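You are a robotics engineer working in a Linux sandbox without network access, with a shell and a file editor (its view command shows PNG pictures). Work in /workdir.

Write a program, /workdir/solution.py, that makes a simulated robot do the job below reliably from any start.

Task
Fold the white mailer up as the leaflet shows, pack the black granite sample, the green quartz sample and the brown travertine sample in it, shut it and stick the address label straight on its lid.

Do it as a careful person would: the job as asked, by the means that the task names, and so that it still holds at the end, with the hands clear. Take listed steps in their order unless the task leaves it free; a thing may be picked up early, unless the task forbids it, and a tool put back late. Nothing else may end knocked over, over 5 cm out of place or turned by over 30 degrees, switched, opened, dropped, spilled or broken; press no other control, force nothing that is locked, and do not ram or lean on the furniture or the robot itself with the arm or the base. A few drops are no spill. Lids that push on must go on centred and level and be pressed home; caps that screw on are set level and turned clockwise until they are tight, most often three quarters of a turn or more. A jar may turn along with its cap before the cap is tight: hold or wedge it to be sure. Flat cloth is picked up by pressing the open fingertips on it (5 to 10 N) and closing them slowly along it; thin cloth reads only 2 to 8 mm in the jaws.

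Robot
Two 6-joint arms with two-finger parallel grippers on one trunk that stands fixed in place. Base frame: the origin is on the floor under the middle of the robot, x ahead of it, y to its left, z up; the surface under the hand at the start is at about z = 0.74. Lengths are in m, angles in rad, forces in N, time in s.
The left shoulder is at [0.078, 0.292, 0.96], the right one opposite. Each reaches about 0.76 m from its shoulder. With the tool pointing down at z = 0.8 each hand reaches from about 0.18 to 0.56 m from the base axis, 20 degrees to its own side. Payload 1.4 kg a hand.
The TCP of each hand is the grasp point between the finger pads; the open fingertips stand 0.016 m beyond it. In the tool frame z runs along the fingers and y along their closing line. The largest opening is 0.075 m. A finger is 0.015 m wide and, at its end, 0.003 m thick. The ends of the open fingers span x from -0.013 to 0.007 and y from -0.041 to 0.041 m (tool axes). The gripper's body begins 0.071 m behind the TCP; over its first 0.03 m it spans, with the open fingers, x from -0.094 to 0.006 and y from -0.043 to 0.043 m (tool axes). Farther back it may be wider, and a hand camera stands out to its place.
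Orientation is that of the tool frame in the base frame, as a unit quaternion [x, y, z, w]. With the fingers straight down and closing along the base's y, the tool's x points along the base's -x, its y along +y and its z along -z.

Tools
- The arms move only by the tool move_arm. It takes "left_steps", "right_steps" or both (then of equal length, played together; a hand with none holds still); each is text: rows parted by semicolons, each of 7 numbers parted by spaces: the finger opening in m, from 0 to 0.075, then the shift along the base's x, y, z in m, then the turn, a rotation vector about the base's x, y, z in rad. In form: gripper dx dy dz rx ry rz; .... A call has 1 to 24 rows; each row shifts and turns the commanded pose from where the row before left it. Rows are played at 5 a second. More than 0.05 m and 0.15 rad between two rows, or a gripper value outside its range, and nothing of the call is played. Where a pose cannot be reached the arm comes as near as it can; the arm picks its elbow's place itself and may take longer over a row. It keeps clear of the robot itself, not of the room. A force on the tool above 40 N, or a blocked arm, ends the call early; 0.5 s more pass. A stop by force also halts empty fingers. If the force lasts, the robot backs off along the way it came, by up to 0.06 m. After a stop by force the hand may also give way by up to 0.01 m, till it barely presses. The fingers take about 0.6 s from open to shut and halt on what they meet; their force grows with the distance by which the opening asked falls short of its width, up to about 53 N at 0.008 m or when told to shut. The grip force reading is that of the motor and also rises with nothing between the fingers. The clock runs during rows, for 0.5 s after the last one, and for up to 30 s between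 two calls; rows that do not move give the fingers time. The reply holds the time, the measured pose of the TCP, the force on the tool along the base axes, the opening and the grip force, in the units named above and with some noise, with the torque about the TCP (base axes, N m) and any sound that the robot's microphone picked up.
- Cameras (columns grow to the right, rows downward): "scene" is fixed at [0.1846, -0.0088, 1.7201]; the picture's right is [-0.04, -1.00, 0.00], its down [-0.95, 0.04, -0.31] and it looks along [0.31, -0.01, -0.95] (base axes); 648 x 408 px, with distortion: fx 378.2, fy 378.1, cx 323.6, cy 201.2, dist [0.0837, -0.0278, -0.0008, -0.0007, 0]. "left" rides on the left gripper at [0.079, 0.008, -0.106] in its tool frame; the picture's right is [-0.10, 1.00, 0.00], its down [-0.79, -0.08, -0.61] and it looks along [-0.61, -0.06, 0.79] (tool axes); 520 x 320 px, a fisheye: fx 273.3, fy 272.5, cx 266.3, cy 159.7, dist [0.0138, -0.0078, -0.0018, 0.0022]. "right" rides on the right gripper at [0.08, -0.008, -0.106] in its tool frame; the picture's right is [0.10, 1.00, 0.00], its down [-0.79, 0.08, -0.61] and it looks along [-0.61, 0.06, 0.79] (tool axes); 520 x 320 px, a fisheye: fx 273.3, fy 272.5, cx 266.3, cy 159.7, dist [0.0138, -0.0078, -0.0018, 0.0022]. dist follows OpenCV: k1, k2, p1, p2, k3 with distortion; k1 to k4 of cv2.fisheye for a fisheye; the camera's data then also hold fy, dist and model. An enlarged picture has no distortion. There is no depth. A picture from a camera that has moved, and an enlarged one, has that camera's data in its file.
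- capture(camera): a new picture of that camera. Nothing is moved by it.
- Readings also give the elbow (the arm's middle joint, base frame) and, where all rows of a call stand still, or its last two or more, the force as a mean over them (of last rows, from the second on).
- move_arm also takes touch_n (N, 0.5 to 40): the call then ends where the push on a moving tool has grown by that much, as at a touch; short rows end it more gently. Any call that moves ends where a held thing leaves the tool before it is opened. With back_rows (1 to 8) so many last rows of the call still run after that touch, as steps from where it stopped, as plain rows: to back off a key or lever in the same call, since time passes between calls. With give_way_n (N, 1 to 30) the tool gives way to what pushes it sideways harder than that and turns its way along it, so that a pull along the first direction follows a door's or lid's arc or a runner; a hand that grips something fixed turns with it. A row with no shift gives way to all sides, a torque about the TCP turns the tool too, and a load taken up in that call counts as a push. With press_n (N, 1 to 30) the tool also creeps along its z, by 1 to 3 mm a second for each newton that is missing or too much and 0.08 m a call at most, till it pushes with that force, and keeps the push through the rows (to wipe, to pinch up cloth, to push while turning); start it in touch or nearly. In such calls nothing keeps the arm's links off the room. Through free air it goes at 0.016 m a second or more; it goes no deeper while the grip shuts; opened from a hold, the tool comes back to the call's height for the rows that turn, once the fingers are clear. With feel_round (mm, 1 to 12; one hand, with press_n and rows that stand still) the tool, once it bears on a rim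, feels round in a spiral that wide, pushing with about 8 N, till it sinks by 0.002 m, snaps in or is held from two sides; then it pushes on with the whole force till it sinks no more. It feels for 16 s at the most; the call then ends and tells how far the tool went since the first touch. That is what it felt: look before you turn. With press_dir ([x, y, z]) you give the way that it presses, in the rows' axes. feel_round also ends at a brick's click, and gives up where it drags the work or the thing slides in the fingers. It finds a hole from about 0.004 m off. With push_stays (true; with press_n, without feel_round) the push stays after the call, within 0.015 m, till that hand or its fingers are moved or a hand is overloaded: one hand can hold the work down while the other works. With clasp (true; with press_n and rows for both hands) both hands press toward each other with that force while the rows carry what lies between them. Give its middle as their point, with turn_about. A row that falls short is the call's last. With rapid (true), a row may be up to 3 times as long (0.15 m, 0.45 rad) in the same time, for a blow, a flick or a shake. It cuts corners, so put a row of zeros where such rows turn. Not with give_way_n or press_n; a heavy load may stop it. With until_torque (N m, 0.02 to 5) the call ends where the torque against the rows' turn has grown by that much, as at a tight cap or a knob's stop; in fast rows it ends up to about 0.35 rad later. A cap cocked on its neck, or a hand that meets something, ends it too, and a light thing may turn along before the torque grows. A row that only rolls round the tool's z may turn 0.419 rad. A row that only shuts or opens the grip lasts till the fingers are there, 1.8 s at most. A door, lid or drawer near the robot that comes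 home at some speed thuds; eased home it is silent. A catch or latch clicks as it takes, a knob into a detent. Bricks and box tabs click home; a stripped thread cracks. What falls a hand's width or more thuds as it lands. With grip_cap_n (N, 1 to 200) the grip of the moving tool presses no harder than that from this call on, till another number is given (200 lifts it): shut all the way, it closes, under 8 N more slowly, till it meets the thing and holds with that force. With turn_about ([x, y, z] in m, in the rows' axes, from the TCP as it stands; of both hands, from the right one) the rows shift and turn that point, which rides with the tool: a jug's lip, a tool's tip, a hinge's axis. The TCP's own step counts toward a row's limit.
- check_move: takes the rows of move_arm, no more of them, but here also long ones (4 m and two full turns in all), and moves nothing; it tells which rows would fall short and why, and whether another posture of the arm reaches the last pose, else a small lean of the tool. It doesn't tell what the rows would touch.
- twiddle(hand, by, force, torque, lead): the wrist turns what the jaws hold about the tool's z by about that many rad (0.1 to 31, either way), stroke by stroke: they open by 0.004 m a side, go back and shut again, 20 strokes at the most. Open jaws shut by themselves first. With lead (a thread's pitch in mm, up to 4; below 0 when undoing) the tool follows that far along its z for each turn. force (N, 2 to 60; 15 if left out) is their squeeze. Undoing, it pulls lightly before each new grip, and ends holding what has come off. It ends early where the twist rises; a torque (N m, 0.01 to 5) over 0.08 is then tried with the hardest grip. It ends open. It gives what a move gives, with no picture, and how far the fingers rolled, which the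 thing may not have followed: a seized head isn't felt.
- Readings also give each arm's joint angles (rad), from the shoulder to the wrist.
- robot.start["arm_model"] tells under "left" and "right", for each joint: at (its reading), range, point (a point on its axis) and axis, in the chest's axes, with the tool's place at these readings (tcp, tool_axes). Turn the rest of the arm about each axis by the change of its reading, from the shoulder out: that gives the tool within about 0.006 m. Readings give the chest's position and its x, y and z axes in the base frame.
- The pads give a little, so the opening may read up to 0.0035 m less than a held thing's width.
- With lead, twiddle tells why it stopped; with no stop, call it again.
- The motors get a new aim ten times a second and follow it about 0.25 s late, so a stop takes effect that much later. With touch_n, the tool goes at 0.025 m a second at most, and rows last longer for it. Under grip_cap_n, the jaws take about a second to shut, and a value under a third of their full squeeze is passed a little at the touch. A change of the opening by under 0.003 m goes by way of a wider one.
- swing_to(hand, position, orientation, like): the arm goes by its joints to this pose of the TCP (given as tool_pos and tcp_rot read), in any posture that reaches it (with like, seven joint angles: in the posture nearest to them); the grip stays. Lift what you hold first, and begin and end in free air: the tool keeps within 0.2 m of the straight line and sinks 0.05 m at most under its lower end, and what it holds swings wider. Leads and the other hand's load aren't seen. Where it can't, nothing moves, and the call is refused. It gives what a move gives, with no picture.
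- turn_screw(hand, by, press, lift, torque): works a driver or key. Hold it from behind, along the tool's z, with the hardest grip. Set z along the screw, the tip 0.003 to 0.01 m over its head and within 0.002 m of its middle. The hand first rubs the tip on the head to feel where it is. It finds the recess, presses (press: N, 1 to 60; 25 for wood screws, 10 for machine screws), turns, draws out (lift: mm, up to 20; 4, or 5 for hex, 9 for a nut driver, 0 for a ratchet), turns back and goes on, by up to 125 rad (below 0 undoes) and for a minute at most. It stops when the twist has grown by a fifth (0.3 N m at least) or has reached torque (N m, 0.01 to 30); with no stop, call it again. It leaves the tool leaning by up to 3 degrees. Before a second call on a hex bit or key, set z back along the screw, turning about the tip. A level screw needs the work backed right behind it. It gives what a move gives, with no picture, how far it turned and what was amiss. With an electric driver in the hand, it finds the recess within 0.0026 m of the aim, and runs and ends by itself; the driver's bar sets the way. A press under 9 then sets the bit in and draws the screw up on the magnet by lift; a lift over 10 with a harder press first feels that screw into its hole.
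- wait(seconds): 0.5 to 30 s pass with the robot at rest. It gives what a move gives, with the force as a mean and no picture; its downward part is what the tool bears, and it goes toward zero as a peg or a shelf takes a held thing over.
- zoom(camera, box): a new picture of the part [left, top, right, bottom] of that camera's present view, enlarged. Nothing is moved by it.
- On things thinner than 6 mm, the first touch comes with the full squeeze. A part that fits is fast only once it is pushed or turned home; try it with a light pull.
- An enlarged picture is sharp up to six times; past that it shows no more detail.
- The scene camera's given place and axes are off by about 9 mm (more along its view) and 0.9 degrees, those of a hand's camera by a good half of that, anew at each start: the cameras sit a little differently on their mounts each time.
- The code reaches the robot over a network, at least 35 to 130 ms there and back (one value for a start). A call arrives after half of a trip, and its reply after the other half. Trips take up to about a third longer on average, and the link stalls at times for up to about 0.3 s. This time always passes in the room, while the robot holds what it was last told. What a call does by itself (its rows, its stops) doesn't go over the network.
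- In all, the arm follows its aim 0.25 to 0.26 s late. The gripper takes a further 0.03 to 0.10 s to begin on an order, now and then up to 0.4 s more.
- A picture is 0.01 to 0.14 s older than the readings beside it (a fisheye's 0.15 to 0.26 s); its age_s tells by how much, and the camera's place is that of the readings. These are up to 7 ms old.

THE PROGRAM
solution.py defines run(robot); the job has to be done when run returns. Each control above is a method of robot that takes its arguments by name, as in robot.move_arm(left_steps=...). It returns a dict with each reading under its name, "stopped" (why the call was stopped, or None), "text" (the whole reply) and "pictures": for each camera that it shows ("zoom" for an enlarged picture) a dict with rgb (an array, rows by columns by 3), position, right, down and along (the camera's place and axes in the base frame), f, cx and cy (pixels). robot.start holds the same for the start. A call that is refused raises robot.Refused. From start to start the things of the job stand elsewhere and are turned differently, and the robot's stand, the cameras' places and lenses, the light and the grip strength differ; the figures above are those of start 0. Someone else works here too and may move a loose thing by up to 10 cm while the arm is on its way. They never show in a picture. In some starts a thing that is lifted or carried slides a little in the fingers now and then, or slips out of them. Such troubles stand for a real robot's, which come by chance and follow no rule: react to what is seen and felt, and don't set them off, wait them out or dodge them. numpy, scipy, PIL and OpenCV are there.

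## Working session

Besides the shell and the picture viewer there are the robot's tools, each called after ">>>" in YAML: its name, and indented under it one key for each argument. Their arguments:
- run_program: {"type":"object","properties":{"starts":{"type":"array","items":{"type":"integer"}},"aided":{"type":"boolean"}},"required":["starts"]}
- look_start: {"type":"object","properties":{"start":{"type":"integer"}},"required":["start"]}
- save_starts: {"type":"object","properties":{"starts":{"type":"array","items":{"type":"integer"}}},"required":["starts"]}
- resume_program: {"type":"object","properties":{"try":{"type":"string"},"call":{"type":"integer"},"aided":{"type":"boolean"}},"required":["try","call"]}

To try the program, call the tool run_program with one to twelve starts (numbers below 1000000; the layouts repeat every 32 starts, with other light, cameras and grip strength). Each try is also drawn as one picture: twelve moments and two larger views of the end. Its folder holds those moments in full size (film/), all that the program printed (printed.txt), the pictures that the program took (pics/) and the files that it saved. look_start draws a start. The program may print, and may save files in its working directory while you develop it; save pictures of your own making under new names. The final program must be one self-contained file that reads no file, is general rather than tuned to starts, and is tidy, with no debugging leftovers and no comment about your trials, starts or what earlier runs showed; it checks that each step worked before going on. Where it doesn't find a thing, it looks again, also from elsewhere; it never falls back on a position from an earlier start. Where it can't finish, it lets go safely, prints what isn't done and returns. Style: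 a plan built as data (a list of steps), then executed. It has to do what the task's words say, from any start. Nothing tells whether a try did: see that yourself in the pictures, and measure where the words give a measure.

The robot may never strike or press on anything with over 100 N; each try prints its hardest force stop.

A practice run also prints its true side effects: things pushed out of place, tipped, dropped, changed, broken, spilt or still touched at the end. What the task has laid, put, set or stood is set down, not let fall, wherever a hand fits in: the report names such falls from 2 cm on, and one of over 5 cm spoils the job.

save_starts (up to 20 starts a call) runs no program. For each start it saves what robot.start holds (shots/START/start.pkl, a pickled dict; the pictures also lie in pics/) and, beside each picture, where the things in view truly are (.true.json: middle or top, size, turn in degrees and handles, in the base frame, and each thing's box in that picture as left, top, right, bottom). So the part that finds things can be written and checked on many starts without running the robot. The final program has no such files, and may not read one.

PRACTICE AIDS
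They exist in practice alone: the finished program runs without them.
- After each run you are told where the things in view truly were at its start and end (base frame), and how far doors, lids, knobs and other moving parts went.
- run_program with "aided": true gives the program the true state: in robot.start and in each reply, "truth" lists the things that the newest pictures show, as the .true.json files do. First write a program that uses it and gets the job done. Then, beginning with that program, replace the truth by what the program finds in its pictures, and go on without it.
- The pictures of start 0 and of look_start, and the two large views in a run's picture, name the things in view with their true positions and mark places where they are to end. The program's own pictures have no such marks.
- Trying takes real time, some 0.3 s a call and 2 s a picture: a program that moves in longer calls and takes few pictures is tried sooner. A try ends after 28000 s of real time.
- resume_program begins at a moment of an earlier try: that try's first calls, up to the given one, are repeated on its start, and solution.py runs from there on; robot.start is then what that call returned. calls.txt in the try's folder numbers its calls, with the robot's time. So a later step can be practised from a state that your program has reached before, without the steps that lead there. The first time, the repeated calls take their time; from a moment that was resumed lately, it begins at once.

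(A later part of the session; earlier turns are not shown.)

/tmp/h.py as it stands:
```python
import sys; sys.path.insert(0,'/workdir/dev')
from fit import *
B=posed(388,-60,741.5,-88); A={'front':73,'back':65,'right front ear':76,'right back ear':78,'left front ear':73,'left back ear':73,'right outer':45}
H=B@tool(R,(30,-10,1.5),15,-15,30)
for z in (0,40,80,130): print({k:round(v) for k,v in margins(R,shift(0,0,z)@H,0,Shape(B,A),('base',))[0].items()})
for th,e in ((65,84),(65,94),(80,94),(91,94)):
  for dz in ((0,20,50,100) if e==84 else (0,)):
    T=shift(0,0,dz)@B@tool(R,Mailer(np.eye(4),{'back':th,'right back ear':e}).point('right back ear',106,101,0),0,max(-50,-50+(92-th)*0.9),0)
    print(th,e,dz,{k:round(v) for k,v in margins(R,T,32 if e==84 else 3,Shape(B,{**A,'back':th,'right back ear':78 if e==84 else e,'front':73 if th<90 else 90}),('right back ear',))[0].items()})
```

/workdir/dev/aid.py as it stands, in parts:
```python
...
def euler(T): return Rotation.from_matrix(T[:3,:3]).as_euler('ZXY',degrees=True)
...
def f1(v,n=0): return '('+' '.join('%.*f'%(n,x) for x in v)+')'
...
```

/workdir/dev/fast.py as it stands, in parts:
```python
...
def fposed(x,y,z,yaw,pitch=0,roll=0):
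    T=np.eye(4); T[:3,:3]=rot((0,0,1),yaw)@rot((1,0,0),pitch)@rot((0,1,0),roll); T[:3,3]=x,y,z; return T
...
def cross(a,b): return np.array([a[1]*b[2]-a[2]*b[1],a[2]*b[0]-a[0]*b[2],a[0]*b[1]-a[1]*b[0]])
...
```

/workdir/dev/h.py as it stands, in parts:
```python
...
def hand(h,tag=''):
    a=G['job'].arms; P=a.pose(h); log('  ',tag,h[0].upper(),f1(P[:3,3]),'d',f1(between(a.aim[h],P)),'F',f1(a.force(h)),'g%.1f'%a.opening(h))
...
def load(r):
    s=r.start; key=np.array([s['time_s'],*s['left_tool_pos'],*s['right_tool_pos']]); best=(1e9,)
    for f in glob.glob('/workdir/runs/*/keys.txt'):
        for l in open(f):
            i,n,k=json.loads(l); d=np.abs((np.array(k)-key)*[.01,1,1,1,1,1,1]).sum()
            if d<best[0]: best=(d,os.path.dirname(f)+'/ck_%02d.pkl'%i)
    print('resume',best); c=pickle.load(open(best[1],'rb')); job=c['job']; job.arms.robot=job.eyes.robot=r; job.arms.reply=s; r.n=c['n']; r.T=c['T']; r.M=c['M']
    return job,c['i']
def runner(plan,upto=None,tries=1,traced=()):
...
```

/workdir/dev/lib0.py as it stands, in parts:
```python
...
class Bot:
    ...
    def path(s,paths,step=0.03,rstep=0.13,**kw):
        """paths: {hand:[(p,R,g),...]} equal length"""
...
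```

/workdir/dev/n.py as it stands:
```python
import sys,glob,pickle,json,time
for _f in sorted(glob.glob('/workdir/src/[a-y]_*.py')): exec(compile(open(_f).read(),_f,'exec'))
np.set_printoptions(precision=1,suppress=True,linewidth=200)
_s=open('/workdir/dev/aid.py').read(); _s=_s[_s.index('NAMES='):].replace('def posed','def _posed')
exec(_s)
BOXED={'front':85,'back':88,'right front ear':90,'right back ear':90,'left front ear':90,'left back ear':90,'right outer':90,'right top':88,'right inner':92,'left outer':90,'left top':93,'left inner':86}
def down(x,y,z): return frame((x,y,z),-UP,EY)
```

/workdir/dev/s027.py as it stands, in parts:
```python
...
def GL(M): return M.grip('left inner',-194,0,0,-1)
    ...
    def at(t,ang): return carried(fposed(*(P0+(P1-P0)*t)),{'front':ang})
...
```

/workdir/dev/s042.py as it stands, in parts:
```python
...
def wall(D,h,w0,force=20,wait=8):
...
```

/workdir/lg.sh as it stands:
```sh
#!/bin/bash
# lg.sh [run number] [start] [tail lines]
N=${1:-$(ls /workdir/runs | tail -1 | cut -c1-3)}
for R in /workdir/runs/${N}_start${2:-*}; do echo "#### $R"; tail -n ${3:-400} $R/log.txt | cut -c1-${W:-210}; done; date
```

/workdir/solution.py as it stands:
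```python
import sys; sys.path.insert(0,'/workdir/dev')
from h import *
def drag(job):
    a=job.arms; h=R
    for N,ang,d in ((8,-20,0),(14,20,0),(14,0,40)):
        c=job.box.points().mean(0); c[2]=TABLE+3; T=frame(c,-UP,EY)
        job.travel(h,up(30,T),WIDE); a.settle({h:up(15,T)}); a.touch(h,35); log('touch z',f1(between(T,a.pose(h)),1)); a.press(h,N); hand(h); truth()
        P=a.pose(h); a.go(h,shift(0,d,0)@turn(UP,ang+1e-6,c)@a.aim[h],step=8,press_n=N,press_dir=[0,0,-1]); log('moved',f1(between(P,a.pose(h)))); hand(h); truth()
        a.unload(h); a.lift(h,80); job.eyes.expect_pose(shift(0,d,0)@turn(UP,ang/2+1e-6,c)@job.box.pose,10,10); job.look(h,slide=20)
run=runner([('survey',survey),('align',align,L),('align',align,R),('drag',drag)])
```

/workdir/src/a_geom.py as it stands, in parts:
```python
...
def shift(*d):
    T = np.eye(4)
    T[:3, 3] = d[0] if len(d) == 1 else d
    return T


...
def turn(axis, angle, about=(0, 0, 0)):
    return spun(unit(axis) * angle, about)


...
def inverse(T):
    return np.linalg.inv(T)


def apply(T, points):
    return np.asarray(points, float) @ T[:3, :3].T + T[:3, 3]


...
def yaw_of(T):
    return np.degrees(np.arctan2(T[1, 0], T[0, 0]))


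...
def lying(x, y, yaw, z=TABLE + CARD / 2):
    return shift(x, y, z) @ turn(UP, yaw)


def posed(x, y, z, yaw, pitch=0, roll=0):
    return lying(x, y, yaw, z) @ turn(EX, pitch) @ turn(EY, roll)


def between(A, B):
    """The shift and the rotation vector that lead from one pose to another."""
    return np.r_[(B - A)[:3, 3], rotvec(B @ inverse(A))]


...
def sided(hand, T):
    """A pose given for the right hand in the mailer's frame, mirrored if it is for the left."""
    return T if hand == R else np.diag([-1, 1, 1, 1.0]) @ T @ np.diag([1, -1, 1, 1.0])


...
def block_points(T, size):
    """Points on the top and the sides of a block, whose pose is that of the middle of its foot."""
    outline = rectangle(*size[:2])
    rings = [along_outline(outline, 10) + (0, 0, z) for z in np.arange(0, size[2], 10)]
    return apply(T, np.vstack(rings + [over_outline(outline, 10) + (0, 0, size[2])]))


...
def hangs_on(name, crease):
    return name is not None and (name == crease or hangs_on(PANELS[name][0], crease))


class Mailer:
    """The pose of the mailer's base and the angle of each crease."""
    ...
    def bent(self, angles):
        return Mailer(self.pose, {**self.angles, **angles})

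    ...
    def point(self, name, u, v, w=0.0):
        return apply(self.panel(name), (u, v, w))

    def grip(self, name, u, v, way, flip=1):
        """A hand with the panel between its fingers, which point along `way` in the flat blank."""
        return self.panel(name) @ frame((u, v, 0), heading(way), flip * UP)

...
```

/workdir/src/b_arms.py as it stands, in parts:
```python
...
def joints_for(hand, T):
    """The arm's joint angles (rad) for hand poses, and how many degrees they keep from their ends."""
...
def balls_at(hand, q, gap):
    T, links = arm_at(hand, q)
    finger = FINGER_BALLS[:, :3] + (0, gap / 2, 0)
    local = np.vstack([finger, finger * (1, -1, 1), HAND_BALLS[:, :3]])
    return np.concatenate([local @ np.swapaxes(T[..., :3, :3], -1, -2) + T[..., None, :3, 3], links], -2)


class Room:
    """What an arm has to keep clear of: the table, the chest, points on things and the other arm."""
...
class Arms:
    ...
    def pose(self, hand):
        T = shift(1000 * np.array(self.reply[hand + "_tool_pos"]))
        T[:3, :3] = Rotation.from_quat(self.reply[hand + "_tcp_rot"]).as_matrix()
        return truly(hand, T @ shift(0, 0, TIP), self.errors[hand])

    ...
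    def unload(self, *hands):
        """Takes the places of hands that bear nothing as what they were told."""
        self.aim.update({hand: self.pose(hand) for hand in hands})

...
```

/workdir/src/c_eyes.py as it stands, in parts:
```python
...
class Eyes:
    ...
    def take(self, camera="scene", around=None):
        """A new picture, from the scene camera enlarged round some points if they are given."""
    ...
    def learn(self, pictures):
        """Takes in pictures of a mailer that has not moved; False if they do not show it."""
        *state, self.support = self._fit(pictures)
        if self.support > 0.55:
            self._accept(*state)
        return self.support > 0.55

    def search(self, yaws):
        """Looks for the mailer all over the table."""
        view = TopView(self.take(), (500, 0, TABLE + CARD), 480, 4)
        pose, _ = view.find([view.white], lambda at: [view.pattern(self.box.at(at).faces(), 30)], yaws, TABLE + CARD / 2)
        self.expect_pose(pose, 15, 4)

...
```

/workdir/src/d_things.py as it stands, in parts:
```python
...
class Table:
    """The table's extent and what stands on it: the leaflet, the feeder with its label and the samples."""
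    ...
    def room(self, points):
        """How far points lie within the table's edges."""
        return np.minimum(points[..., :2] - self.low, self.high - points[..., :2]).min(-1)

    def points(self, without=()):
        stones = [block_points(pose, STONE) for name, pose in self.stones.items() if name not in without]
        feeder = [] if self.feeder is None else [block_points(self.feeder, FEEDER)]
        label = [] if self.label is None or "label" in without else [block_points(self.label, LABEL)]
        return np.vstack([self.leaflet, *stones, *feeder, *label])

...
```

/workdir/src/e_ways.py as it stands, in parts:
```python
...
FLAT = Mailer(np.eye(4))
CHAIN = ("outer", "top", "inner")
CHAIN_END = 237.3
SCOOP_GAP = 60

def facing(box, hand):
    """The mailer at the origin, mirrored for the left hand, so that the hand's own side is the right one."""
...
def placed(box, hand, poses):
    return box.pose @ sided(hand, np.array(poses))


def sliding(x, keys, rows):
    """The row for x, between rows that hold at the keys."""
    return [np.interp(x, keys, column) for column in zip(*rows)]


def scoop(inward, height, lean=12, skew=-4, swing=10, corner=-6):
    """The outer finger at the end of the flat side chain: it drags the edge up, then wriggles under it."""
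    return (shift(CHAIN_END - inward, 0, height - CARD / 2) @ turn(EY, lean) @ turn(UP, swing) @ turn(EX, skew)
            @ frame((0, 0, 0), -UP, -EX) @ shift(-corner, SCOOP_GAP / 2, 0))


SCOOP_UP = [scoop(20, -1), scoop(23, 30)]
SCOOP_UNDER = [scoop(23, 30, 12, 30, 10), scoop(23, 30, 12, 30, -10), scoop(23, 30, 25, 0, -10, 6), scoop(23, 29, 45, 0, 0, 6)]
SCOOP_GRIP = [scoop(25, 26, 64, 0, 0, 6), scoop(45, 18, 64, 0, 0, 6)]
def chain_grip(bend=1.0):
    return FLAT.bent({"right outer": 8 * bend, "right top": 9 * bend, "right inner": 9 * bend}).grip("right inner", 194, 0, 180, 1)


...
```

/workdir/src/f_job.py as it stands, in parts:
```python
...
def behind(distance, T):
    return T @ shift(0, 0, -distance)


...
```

```bash
cd /workdir
cat >> src/e_ways.py <<'E'


def carried(hand, poses):
    """The carrying hand's poses for poses of an unbent mailer in the room, given for the right hand."""
    mirror = np.diag([1, SIDE[hand], 1, 1.0]) @ np.array(poses) @ np.diag([SIDE[hand], 1, 1, 1.0])
    return mirror @ sided(hand, chain_grip(0))


def hanging(box, hand, grip):
    """The mailer as it hangs from a hand on its side chain, whose creases give under its weight."""
    def held(box):
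        return box.at(grip @ inverse(sided(hand, facing(box, hand).grip("right inner", 194, 0, 180, 1))))

    weight = WEIGHT / len(box.points())
    for _ in range(4):
        box, angles = held(box), {}
        for crease in (hand + " " + name for name in CHAIN):
            levers = box.points([name for name in PANELS if hangs_on(name, crease)]) - box.point(crease, *PANELS[crease][1])
            moment = weight * np.cross(levers.sum(0), UP) @ box.pose[:3, 1] * -SIDE[hand]
            angles[crease] = np.degrees(moment / CREASE_STIFFNESS)
        box = box.bent(angles)
    return held(box)
E
sed -i 's/^SCOOP_GAP = 60/SCOOP_GAP = 60\nWEIGHT, CREASE_STIFFNESS = 0.75, 570/' src/e_ways.py
cat > /tmp/a.py <<'E'
import sys; sys.path.insert(0,'/workdir/dev')
import s027 as o, numpy as np
P0=np.array((428,-3,960,-40,-18,32.)); P1=np.array((439,-32,958,-77,59,25.)); out=[]
for t in (0,.25,.5,.75,1):
    m=o.carried(o.fposed(*(P0+(P1-P0)*t)),{'front':135*t}); out.append((m.pose,o.GL(m),m.angles))
from n import *
for t,(P,Gp,A) in zip((0,.25,.5,.75,1),out):
    S=Gp@inverse(sided(L,chain_grip(0))); S=np.diag([1,-1,1,1.])@S@np.diag([-1,1,1,1.])
    m=hanging(FLAT.bent({'front':135*t}),L,Gp)
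    print(t,f1(S[:3,3]),f1(euler(S)),[round(A['left '+c],1) for c in CHAIN],[round(m.angles['left '+c],1) for c in CHAIN],f1(between(P,m.pose)),np.abs(carried(L,S)-Gp).max())
E
python3 /tmp/a.py
```

```text
0 (456 1 1020) (-140 -18 -6) [np.float64(-5.4), np.float64(-10.2), np.float64(-10.6)] [np.float64(-5.7), np.float64(-10.0), np.float64(-10.5)] (0 -0 0 0 0 -0) 5.684341886080802e-14
0.25 (441 25 1028) (-131 1 -2) [np.float64(-5.8), np.float64(-11.0), np.float64(-11.5)] [np.float64(-6.3), np.float64(-10.9), np.float64(-11.3)] (0 -0 0 0 0 0) 0.0
0.5 (422 43 1021) (-121 20 -1) [np.float64(-5.6), np.float64(-10.5), np.float64(-11.0)] [np.float64(-6.0), np.float64(-10.4), np.float64(-10.8)] (-0 -0 0 0 0 0) 2.842170943040401e-14
0.75 (409 51 1001) (-112 40 -4) [np.float64(-4.7), np.float64(-8.8), np.float64(-9.1)] [np.float64(-5.0), np.float64(-8.6), np.float64(-9.0)] (-0 -0 0 0 0 0) 0.0
1 (411 50 977) (-103 59 -10) [np.float64(-3.2), np.float64(-5.9), np.float64(-6.1)] [np.float64(-3.4), np.float64(-5.8), np.float64(-6.0)] (-0 -0 0 0 0 0) 0.0
```

```bash
cd /workdir; cat >> src/e_ways.py <<'E'


def twist(share):
    """How the mailer is tipped back in the air while the other hand folds its front wall."""
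    return posed(*sliding(share, (0, 0.25, 0.5, 0.75, 1), ((456, 1, 1020, -140, -18, -6), (441, 25, 1028, -131, 1, -2),
                 (422, 43, 1021, -121, 20, -1), (409, 51, 1001, -112, 40, -4), (411, 50, 977, -103, 59, -10))))


def front_grip(box):
    return box.grip("front", 50, -96, 90, -1)


def toppled(ahead, height, yaw, slope, pitch):
    """The base tipped forward about the back wall's crease, while the lid bears on the table."""
    return lying(ahead, 0, yaw, TABLE + height) @ turn(EY, -slope) @ turn(EX, pitch) @ shift(0, -54, 0)


TOPPLE = [toppled(*row) for row in ((50, 270, -94, 20, -45), (35, 170, -91, 16, -50), (10, 100, -89, 12, -58), (0, 70, -87, 10, -75),
                                    (0, 55, -86, 8, -95), (0, 45, -86, 8, -115), (0, 45, -86, 8, -135), (0, 45, -86, 8, -145))]
RIGHTING = [toppled(*row) for row in ((0, 50, -86, 8, -115), (0, 60, -86, 10, -90), (0, 110, -88, 14, -70), (20, 200, -94, 18, -40))]
E
cat > dev/lays.py <<'E'
import sys; sys.path.insert(0,'/workdir/dev')
from n import *
class Shots:
    def __init__(s,k): s.start=pickle.load(open(f'/workdir/shots/{k}/start.pkl','rb'))
    def capture(s,camera): return s.start
    def zoom(s,camera,box): return {'pictures':{'zoom':s.start['pictures']['scene']}}
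def layout(k):
    r=Shots(k); job=Job(r); e=job.eyes; T={t['name']:t for t in json.load(open(f'/workdir/shots/{k}/pics/000_scene.true.json'))['things']}
    for h in SIDE:
        f=f'/workdir/shots/{k}/pics/000_{h}.true.json'; T={**{t['name']:t for t in json.load(open(f))['things']},**T}
    P=lambda n,z=TABLE: lying(*(1000*np.array(T[n]['centre'][:2])),T[n]['yaw'],z)
    try: d=pickle.load(open(f'/tmp/lay{k}.pkl','rb'))
    except Exception:
        e.search(np.arange(0,360,5)); e.learn([e.take(around=e.box.points())]); G=P('white mailer',741.5)@inverse(e.box.pose); t=Table(e)
        d=dict(low=t.low+G[:2,3]*0+(P('white mailer')-e.box.pose)[:2,3],high=t.high+(P('white mailer')-e.box.pose)[:2,3],leaflet=apply(G,t.leaflet),wood=t.wood); pickle.dump(d,open(f'/tmp/lay{k}.pkl','wb'))
    t=Table.__new__(Table); t.__dict__.update(d); t.eyes=e; t.stones={n:P(n) for n in STONES}; t.label=P('address label',800); t.feeder=t.label@shift(0,36,-60)
    e.box=Mailer(P('white mailer',741.5)); job.table=t
    for h in SIDE:
        X=REST[h]@shift(0,0,-TIP); job.arms.reply[h+'_tool_pos']=X[:3,3]/1000; job.arms.reply[h+'_tcp_rot']=Rotation.from_matrix(X[:3,:3]).as_quat()
    job.arms.unload(L,R)
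    return job
E
cat > /tmp/a.py <<'E'
import sys; sys.path.insert(0,'/workdir/dev')
from lays import *
ys=range(-60,181,30)
print('R carrier; y=',list(ys))
for x in (320,350,380,410,440):
    print(x,*[' '.join('%3d'%joints_for(R,carried(R,shift(x,y,0)@turn(UP,dy+1e-6)@np.array(TOPPLE+RIGHTING)))[1].min() for y in ys)+' |' for dy in (-10,0,10,20)])
print('twist'); 
for dx in (-40,-20,0,20):
  for dz in (0,30):
    out=[]
    for dy in (-40,0,40):
        Gs=carried(R,[shift(dx,dy,dz)@twist(t) for t in np.linspace(0,1,5)]); ms=[hanging(FLAT.bent({'front':135*t}),R,g) for t,g in zip(np.linspace(0,1,5),Gs)]
        F=np.array([placed(m,L,front_grip(facing(m,L))) for m in ms]); F=np.r_[[behind(70,F[0])],F]
        out.append('%d/%d'%(joints_for(R,Gs)[1].min(),joints_for(L,F)[1].min()))
    print(dx,dz,*out)
for k in range(16):
    j=layout(k); t=j.table; b=j.box
    w=[scoop(-14,60)]+SCOOP_UP+SCOOP_UNDER+SCOOP_GRIP+[chain_grip()]; room=Room(t.points(STONES)); out=[]
    for h in SIDE:
        P=placed(b,h,w); q,sp=joints_for(h,P); B=balls_at(h,q,60); c=(room.tree.query(B)[0]-RADII).min(); ch=(np.maximum(B[...,0]-CHEST_X,B[...,2]-CHEST_Z)-RADII*2/3).min()
        out.append('%s sp%3d feed%4d chest%4d edge%4d st %s'%(h[0],sp.min(),c,ch,t.room(b.point('base',SIDE[h]*245,0)),f1([(cKDTree(block_points(p,STONE)).query(B)[0]-RADII).min() for p in t.stones.values()])))
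    print('%2d'%k,f1([*b.pose[:2,3],yaw_of(b.pose)]),f1(t.low),f1(t.high),int(t.leaflet[:,0].min()),*out)
E
python3 /tmp/a.py
```

```text
R carrier; y= [-60, -30, 0, 30, 60, 90, 120, 150, 180]
320 -15  -1  11   0 -49 -52 -59 -53 -54 | -25 -15  -3  12   7 -25 -61 -52 -61 | -37 -30 -21 -10   1  10   1 -29 -57 | -53 -47 -41 -33 -25 -18 -12  -3   5 |
350 -10   3  10  -6 -51 -54 -61 -54 -53 | -24 -14  -2  11   7 -23 -57 -55 -59 | -40 -32 -24 -13  -4   5   5 -21 -49 | -65 -62 -57 -45 -35 -31 -26 -18  -4 |
380  -6   8   9 -12 -53 -55 -61 -56 -52 | -25 -14  -1   9   7 -21 -53 -59 -56 | -46 -38 -28 -19 -12  -2   7 -15 -42 | -63 -60 -56 -51 -48 -45 -41 -34 -25 |
410  -3  10   8 -18 -54 -56 -59 -57 -53 | -26 -15  -6   4   7 -19 -49 -61 -54 | -57 -52 -38 -30 -23 -12   2  -9 -35 | -61 -58 -54 -51 -49 -46 -42 -36 -28 |
440  -2   9   7 -22 -55 -57 -58 -58 -54 | -30 -21 -12  -1   7 -17 -46 -58 -52 | -55 -51 -48 -45 -40 -33 -14  -5 -28 | -60 -57 -53 -52 -49 -47 -43 -44 -44 |
twist
-40 0 -1/12 -2/7 2/4
-40 30 -1/16 -2/7 4/4
-20 0 3/14 2/13 3/14
-20 30 7/20 7/17 10/14
0 0 5/16 4/15 5/16
0 30 10/22 11/21 11/17
20 0 7/19 7/18 8/16
20 30 10/21 13/22 12/16
 0 (411 -19 -103) (382 -570) (1036 333) 803 l sp  0 feed 242 chest  78 edge  83 st (45 8 43) r sp 24 feed 122 chest  33 edge -26 st (375 422 342)
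 1 (440 -80 -91) (320 -448) (1025 269) 806 l sp 24 feed 280 chest 111 edge 103 st (29 64 168) r sp  8 feed   2 chest  92 edge 116 st (392 291 341)
 2 (311 75 -110) (170 -569) (881 421) 653 l sp -6 feed 125 chest  58 edge 115 st (59 -14 5) r sp  5 feed 118 chest -57 edge  57 st (364 402 391)
 3 (435 -4 -99) (269 -555) (977 315) 757 l sp  2 feed 206 chest  79 edge  77 st (69 2 -2) r sp 24 feed  51 chest  70 edge 128 st (285 388 346)
 4 (436 118 -158) (219 -299) (924 424) 725 l sp-137 feed  68 chest  45 edge 214 st (57 57 73) r sp-34 feed 179 chest -64 edge -10 st (156 288 394)
 5 (399 -21 -115) (220 -399) (925 318) 713 l sp-28 feed 109 chest  45 edge 116 st (59 24 -6) r sp 16 feed  84 chest -12 edge  75 st (357 384 338)
 6 (320 8 -87) (168 -560) (879 364) 677 l sp 13 feed 273 chest -22 edge 111 st (33 80 -12) r sp 19 feed -13 chest   1 edge 164 st (396 361 400)
 7 (386 14 -75) (218 -352) (929 368) 714 l sp 18 feed 297 chest   2 edge 104 st (8 14 113) r sp  1 feed -18 chest  83 edge 129 st (407 385 306)
 8 (353 -57 -74) (222 -395) (924 319) 704 l sp 21 feed 324 chest -33 edge  63 st (-4 193 49) r sp -6 feed -18 chest  84 edge 102 st (411 362 356)
 9 (410 33 -120) (266 -300) (977 417) 727 l sp-51 feed 162 chest  45 edge 171 st (74 56 44) r sp 13 feed 155 chest -13 edge  21 st (298 402 465)
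10 (348 -2 -69) (169 -555) (874 420) 651 l sp 11 feed 282 chest -52 edge  90 st (31 -6 166) r sp -6 feed -18 chest  79 edge 266 st (464 349 370)
11 (435 -12 -107) (263 -358) (977 368) 721 l sp-21 feed 119 chest  46 edge 145 st (28 59 34) r sp 24 feed   0 chest  45 edge 100 st (425 334 427)
12 (388 -75 -77) (264 -408) (981 318) 744 l sp 27 feed 306 chest  10 edge  68 st (9 48 135) r sp-15 feed  29 chest  70 edge  94 st (425 414 379)
13 (384 168 -117) (215 -569) (929 469) 720 l sp-46 feed 143 chest  43 edge  82 st (88 33 37) r sp  3 feed 109 chest -32 edge  57 st (241 322 321)
14 (465 -46 -112) (319 -402) (1024 318) 822 l sp-50 feed 206 chest  47 edge 136 st (44 22 15) r sp 24 feed  98 chest  61 edge  54 st (297 424 394)
15 (539 -141 36) (269 -400) (980 317) 757 l sp-110 feed 164 chest -10 edge  71 st (235 256 295) r sp-195 feed  74 chest  42 edge 243 st (215 169 126)
```

```bash
cd /workdir; cat > /tmp/a.py <<'E'
import sys; sys.path.insert(0,'/workdir/dev')
from lays import *
for x,y,dy in ((400,63,0),(400,0,0),(400,90,0),(340,0,-8),(340,-40,-15)):
    G=carried(R,shift(x,y,0)@turn(UP,dy+1e-6)@np.array(TOPPLE+RIGHTING)); q,sp=joints_for(R,G); print(x,y,dy,f1(sp)); 
    if y==63:
        for g,qq in zip(G,q):
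            m=hanging(FLAT.bent({'front':77}),R,g); print('   ',f1(np.degrees(qq)),f1(m.pose[:3,3]),f1(euler(m.pose)),'low chain',int(m.points([n for n in PANELS if n!='left inner'])[:,2].min()),'low flap',int(m.points([n for n in PANELS if n!='flap'])[:,2].min()))
E
python3 /tmp/a.py
```

```text
400 63 0 (19 14 10 9 7 7 7 6 7 9 12 17)
    (2 14 89 60 69 62) (381 64 1019) (-113 -42 -45) low chain 861 low flap 790
    (1 24 105 46 74 56) (368 63 925) (-109 -47 -41) low chain 784 low flap 680
    (-1 36 111 40 78 51) (350 63 867) (-107 -56 -37) low chain 747 low flap 600
    (-1 47 104 50 79 54) (367 68 857) (-120 -72 -42) low chain 762 low flap 560
    (-1 56 96 60 81 62) (410 71 848) (152 -81 -119) low chain 766 low flap 544
    (-1 58 95 60 81 82) (450 69 821) (111 -64 -150) low chain 725 low flap 540
    (-1 59 94 60 81 102) (472 61 790) (102 -44 -149) low chain 670 low flap 560
    (-1 59 93 60 81 112) (476 57 773) (100 -35 -148) low chain 642 low flap 578
    (-1 57 95 60 81 82) (450 69 826) (111 -64 -150) low chain 730 low flap 545
    (-1 51 100 55 79 64) (399 72 853) (-176 -80 -90) low chain 764 low flap 548
    (0 33 110 45 76 62) (359 70 892) (-122 -66 -46) low chain 778 low flap 603
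    (1 11 113 40 71 57) (347 60 940) (-109 -38 -42) low chain 783 low flap 727
400 0 0 (-2 7 7 2 -5 -4 -4 -5 -5 0 7 13)
400 90 0 (20 15 10 8 6 6 -10 -20 6 8 12 19)
340 0 -8 (15 15 12 12 12 12 12 12 12 13 14 16)
340 -40 -15 (5 16 15 16 15 15 15 15 15 16 17 16)
```

```bash
cd /workdir; for r in 045 054 057 058 061 074 079 082 083; do echo "## $r"; sed 1d runs/${r}_*/solution.py | cut -c1-330; done; cut -c1-150 runs/058*/log.txt | grep -v "^ \?[LR] (" | head -50
```

```text
## 045
from s044 import *
@guarded
def run(D):
    a=D.a; D.T.M=Mailer(posed(388,-61,741.5,-88.5),{'front':72,'back':61,'right front ear':76,'right back ear':78,'right outer':50}); a.gap[L]=0; a.gap[R]=60
    a.go(R,shift(0,0,60)@a.aim[R]); a.go(L,shift(0,0,120)@a.aim[L]); a.swing({L:down(300,200,930)}); M=D.M(); hold(D,R,M,30,-10,15,-15,30)
    ear(D,L,'front',0,135,5); ear(D,L,'back',0,135,5); D.r.capture(camera='scene')
    a.go(R,shift(0,0,130)@a.aim[R]); a.swing({R:down(330,-250,950)}); straddle(D,L); backup(D,R,60); clamp(D,L); a.jaws(R,22); a.go(R,a.aim[R]@shift(0,0,-30),shift(0,0,60)@a.aim[R]@shift(0,0,-50)); D.box('R off'); D.r.capture(camera='scene')
    frontup(D,R,72); D.r.capture(camera='scene'); roll(D,R)
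## 054
from s051 import *
@guarded
def run(D):
    a=D.a; D.T.M=M=Mailer(posed(403,-63,741.5,-90),{'front':90,'back':89,'right front ear':90,'right back ear':90,'left front ear':90,'left back ear':90,'right outer':90,'right top':86,'right inner':80}); a.gap[L]=0; a.gap[R]=30
    h=R
    def snd(): print([l for l in a.reply['text'].split('\n') if not l.startswith(('left','right','chest','time'))])
    def Q(hh,t=32,v=6): return M.pose@tool(h,(80,v,hh),0,-t,0)
    a.go(h,Q(25),gap=20,step=8); a.go(h,Q(25),Q(25),gap=11); D.box('guide'); D.hand(h)
    a.go(h,Q(-5),touch_n=7); D.box('touch'); D.hand(h); snd()
    for f in (10,18,28):
        a.go(h,*[a.aim[h]]*8,press_n=f,press_dir=[0,0,-1]); a.unload(h); D.box('press %d'%f); D.hand(h); snd()
    a.jaws(h,30); D.box('open'); a.go(h,shift(0,0,100)@a.aim[h]); D.box('done'); D.r.capture(camera=h)
    a.jaws(L,30); a.go(L,shift(0,0,100)@a.aim[L]); D.box('L off'); D.r.capture(camera='scene'); D.box()
## 057
from s056 import *
@guarded
def run(D):
    a=D.a; D.T.M=M=Mailer(posed(403,-64,741.5,-90),{'front':90,'back':89,'right front ear':90,'right back ear':90,'left front ear':90,'left back ear':90,'right outer':90,'right top':88,'right inner':92}); a.gap[L]=0; a.gap[R]=11; monitor(D)
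    D.skip={L:('left back ear','left front ear'),R:('right inner','right top','right outer')}
    a.jaws(R,0); a.press(R,22); a.jaws(L,36); a.go(L,a.aim[L]@shift(0,0,-30),shift(0,0,80)@a.aim[L]@shift(0,0,-40)); D.box('L off'); a.go(L,shift(0,100,0)@a.aim[L]); D.hand(R)
    saloon(D,L); D.hand(R)
    D.skip[L]=('left inner','left top','left outer','left back ear','left front ear'); raise_side(D,L,90); D.r.capture(camera='scene'); D.hand(R)
    off=loose(D,L); seat(D,L,off); D.r.capture(camera='scene'); D.hand(R)
## 058
from s056 import *
@guarded
def run(D):
    a=D.a; D.T.M=M=Mailer(posed(412,-66,746,-92,1,2),{'front':85,'back':89,'right front ear':90,'right back ear':90,'left front ear':96,'left back ear':88,'right outer':90,'right top':88,'right inner':92,'left outer':43}); a.gap[L]=60; a.gap[R]=0; monitor(D)
    D.skip={L:('left inner','left top','left outer','left back ear','left front ear'),R:('right inner','right top','right outer')}
    off=loose(D,L); seat(D,L,off); D.r.capture(camera='scene'); D.hand(R)
    a.jaws(L,30); a.jaws(R,30); a.move({h:[shift(0,0,60)@a.aim[h]@shift(0,0,-50)] for h in SIDE}); a.swing({L:down(300,300,950),R:down(300,-330,950)}); D.box('free'); D.r.capture(camera='scene')
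## 061
from s059 import *
@guarded
def run(D):
    a=D.a; D.T.M=M=Mailer(posed(415,-64,741.5,-93),{'front':85,'back':88,'right front ear':90,'right back ear':90,'left front ear':90,'left back ear':90,'right outer':90,'right top':88,'right inner':92,'left outer':90,'left top':93,'left inner':86}); a.gap[L]=30; a.gap[R]=30; monitor(D)
    D.T.things.update({n:{'centre':c,'yaw':y} for n,c,y in zip(STONES,([.343,.238,.748],[.49,.26,.748],[.6,.201,.748]),(100,-29,55))})
    for k in range(3): stone(D,k)
    D.r.capture(camera='scene'); D.skip={h:(h+' wing',) for h in SIDE}
    wings(D); D.r.capture(camera='scene')
## 074
from s074 import *
@guarded
def run(D):
    a=D.a; D.T.M=M=Mailer(posed(415,-65,741.5,-93),BOXED); a.gap[L]=56
    D.hand(L); D.hand(R); preflap(D); wings(D); tuck(D); a.travel(R,down(300,-300,950),D.M().points()); D.r.capture(camera='scene')
## 079
from s079 import *
@guarded
def run(D):
    a=D.a; D.T.M=M=Mailer(posed(421,-52,741.5,-95),{**BOXED,'lid':38,'flap':31,'left wing':97,'right wing':88}); a.gap[L]=0; a.gap[R]=0
    D.hand(L); D.hand(R); tuck(D); a.travel(L,down(300,300,950),D.M().points()); D.r.capture(camera='scene')
## 082
from s081 import *
@guarded
def run(D):
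    a=D.a; D.T.M=M=Mailer(posed(431,-61,741.5,-102),{**BOXED,'lid':94,'flap':85,'left wing':89,'right wing':89}); a.gap[L]=0; a.gap[R]=0
    B=lying(621,-328,-96,800); things=np.vstack([M.points(),block_points(B@shift(0,36,-60),(68,101,62))])
    flip=pick(D,B,things)
    T=PIN(M.pose,-28,170,25,flip); a.travel(R,T,things); lab(D,'over box')
    a.travel(L,M.pose@frame((-170,20,130),(1,0,-1.3),EY)@turn(UP,0),things,75) if joints_for(L,M.pose@frame((-170,20,130),(1,0,-1.3),EY))[1]>0 else a.travel(L,M.pose@frame((-170,20,130),(1,0,-1.3),-EY),things,75)
    D.r.capture(camera='left'); D.r.capture(camera='right'); D.r.capture(camera='scene')
## 083
from s083 import *
@guarded
def run(D):
    a=D.a; D.T.M=M=Mailer(posed(431,-61,741.5,-102),{**BOXED,'lid':94,'flap':85,'left wing':89,'right wing':89}); a.gap[L]=75; a.gap[R]=0
    place(D); a.travel(L,down(300,300,950),M.points()); a.travel(R,down(300,-300,950),M.points()); D.r.zoom(camera='scene',box=[280,170,400,280]); D.r.zoom(camera='scene',box=[390,85,445,135])
   outside t=440 (412 -65 746) (-92 1 3) e1 back=89 front=85 LBE=88? LFE=96? LI=1 LO=43 LT=1 LW=-1? lid=-1 RBE=90? RFE=90 RI=92? RO=90 RT=90
   (125, 122, 25) t=442 (412 -65 746) (-92 1 2) e1 back=89 front=85 LBE=88? LFE=96? LI=3 LO=69 LT=3 LW=-1 lid=-1? RBE=90? RFE=90 RI=92? RO=90 RT=90
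   (88, 132, 20) t=444 (412 -65 746) (-92 1 3) e1 back=89 front=85 LBE=88? LFE=96 LI=3 LO=84 LT=4 LW=-1 lid=-1? RBE=90? RFE=90 RI=92? RO=90 RT=90
   (55, 125, 20) t=445 (412 -65 746) (-92 1 3) e1 back=89? front=85 LBE=90 LFE=96 LI=13 LO=90 LT=17 LW=-1 lid=-1? RBE=90? RFE=90 RI=92? RO=90 RT=90
   (33, 106, 20) t=446 (412 -65 746) (-92 1 3) e0 back=89? front=85 LBE=90 LFE=96 LI=14 LO=90 LT=50 LW=-1 lid=-1? RBE=90? RFE=90 RI=92? RO=90 RT=90
      ! loose:29 L fing 2 flap
   (22, 80, 20) t=447 (413 -65 746) (-93 1 2) e1 back=89? front=85 LBE=90 LFE=96 LI=11 LO=90 LT=82 lid=-1? RBE=90? RFE=89 RI=92? RO=90 RT=90
   th 200 t=449 (413 -65 746) (-93 1 2) e0 back=89? front=85 LBE=90 LFE=96 LI=15 LO=90 LT=95 lid=-1? RBE=90? RFE=89 RI=92? RO=90 RT=90
   th 220 t=450 (413 -65 746) (-92 1 2) e1 back=89 front=85 LBE=89 LFE=91 LI=32 LO=89 LT=96 lid=-1? RBE=90? RFE=89 RI=92? RO=90 RT=90
   th 235 t=451 (413 -65 746) (-92 1 2) e1 back=89 front=85 LBE=89 LFE=90 LI=47 LO=89 LT=96 lid=-1? RBE=90? RFE=89 RI=92? RO=90 RT=90
   th 248 t=452 (413 -65 746) (-92 1 2) e1 back=89 front=85 LBE=89 LFE=90 LI=60 LO=89 LT=96 lid=-1? RBE=90? RFE=89 RI=92? RO=90 RT=90
   th 254 t=454 (413 -65 746) (-92 1 2) e0 back=89 front=85 LBE=89 LFE=90 LI=68 LO=89 LT=96 lid=-1? RBE=90? RFE=89 RI=92? RO=90 RT=90
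   squeezed t=456 (414 -65 746) (-93 2 2) e1 back=88 front=85 LBE=90 LFE=90 LI=107 LO=90 LT=73 lid=-1? RBE=90? RFE=89 RI=92? RO=90 RT=90
   guide t=458 (414 -64 746) (-93 2 2) e0 back=88 front=85 LBE=90 LFE=90 LI=99 LO=90 LT=80 lid=-1? RBE=90? RFE=89 RI=92? RO=90 RT=90 heard: click, cli
      ! seat:7 L body -13 LO
   touch t=459 (414 -64 746) (-93 2 2) e1 back=88 front=85 LBE=90 LFE=90 LI=99 LO=90 LT=81 lid=-1? RBE=90? RFE=89 RI=92? RO=90 RT=90
      ! seat:8 L body -1 LFE
   pressed t=462 (415 -65 742) (-93 0 0) e1 back=88 front=85 LBE=90 LFE=90 LI=88 LO=90 LT=92 lid=-1? RBE=90? RFE=89 RI=92? RO=90 RT=88
      ! run:8 L body -4 LT
      ! run:8 R body -4 RT
   free t=469 (415 -64 742) (-93 0 0) e1 back=88? flap=1 front=85 LBE=90? LFE=90 LI=86? LO=90 LT=93 LW=-1 lid=-1 RBE=90? RFE=89 RI=92? RO=90 RT=88
```

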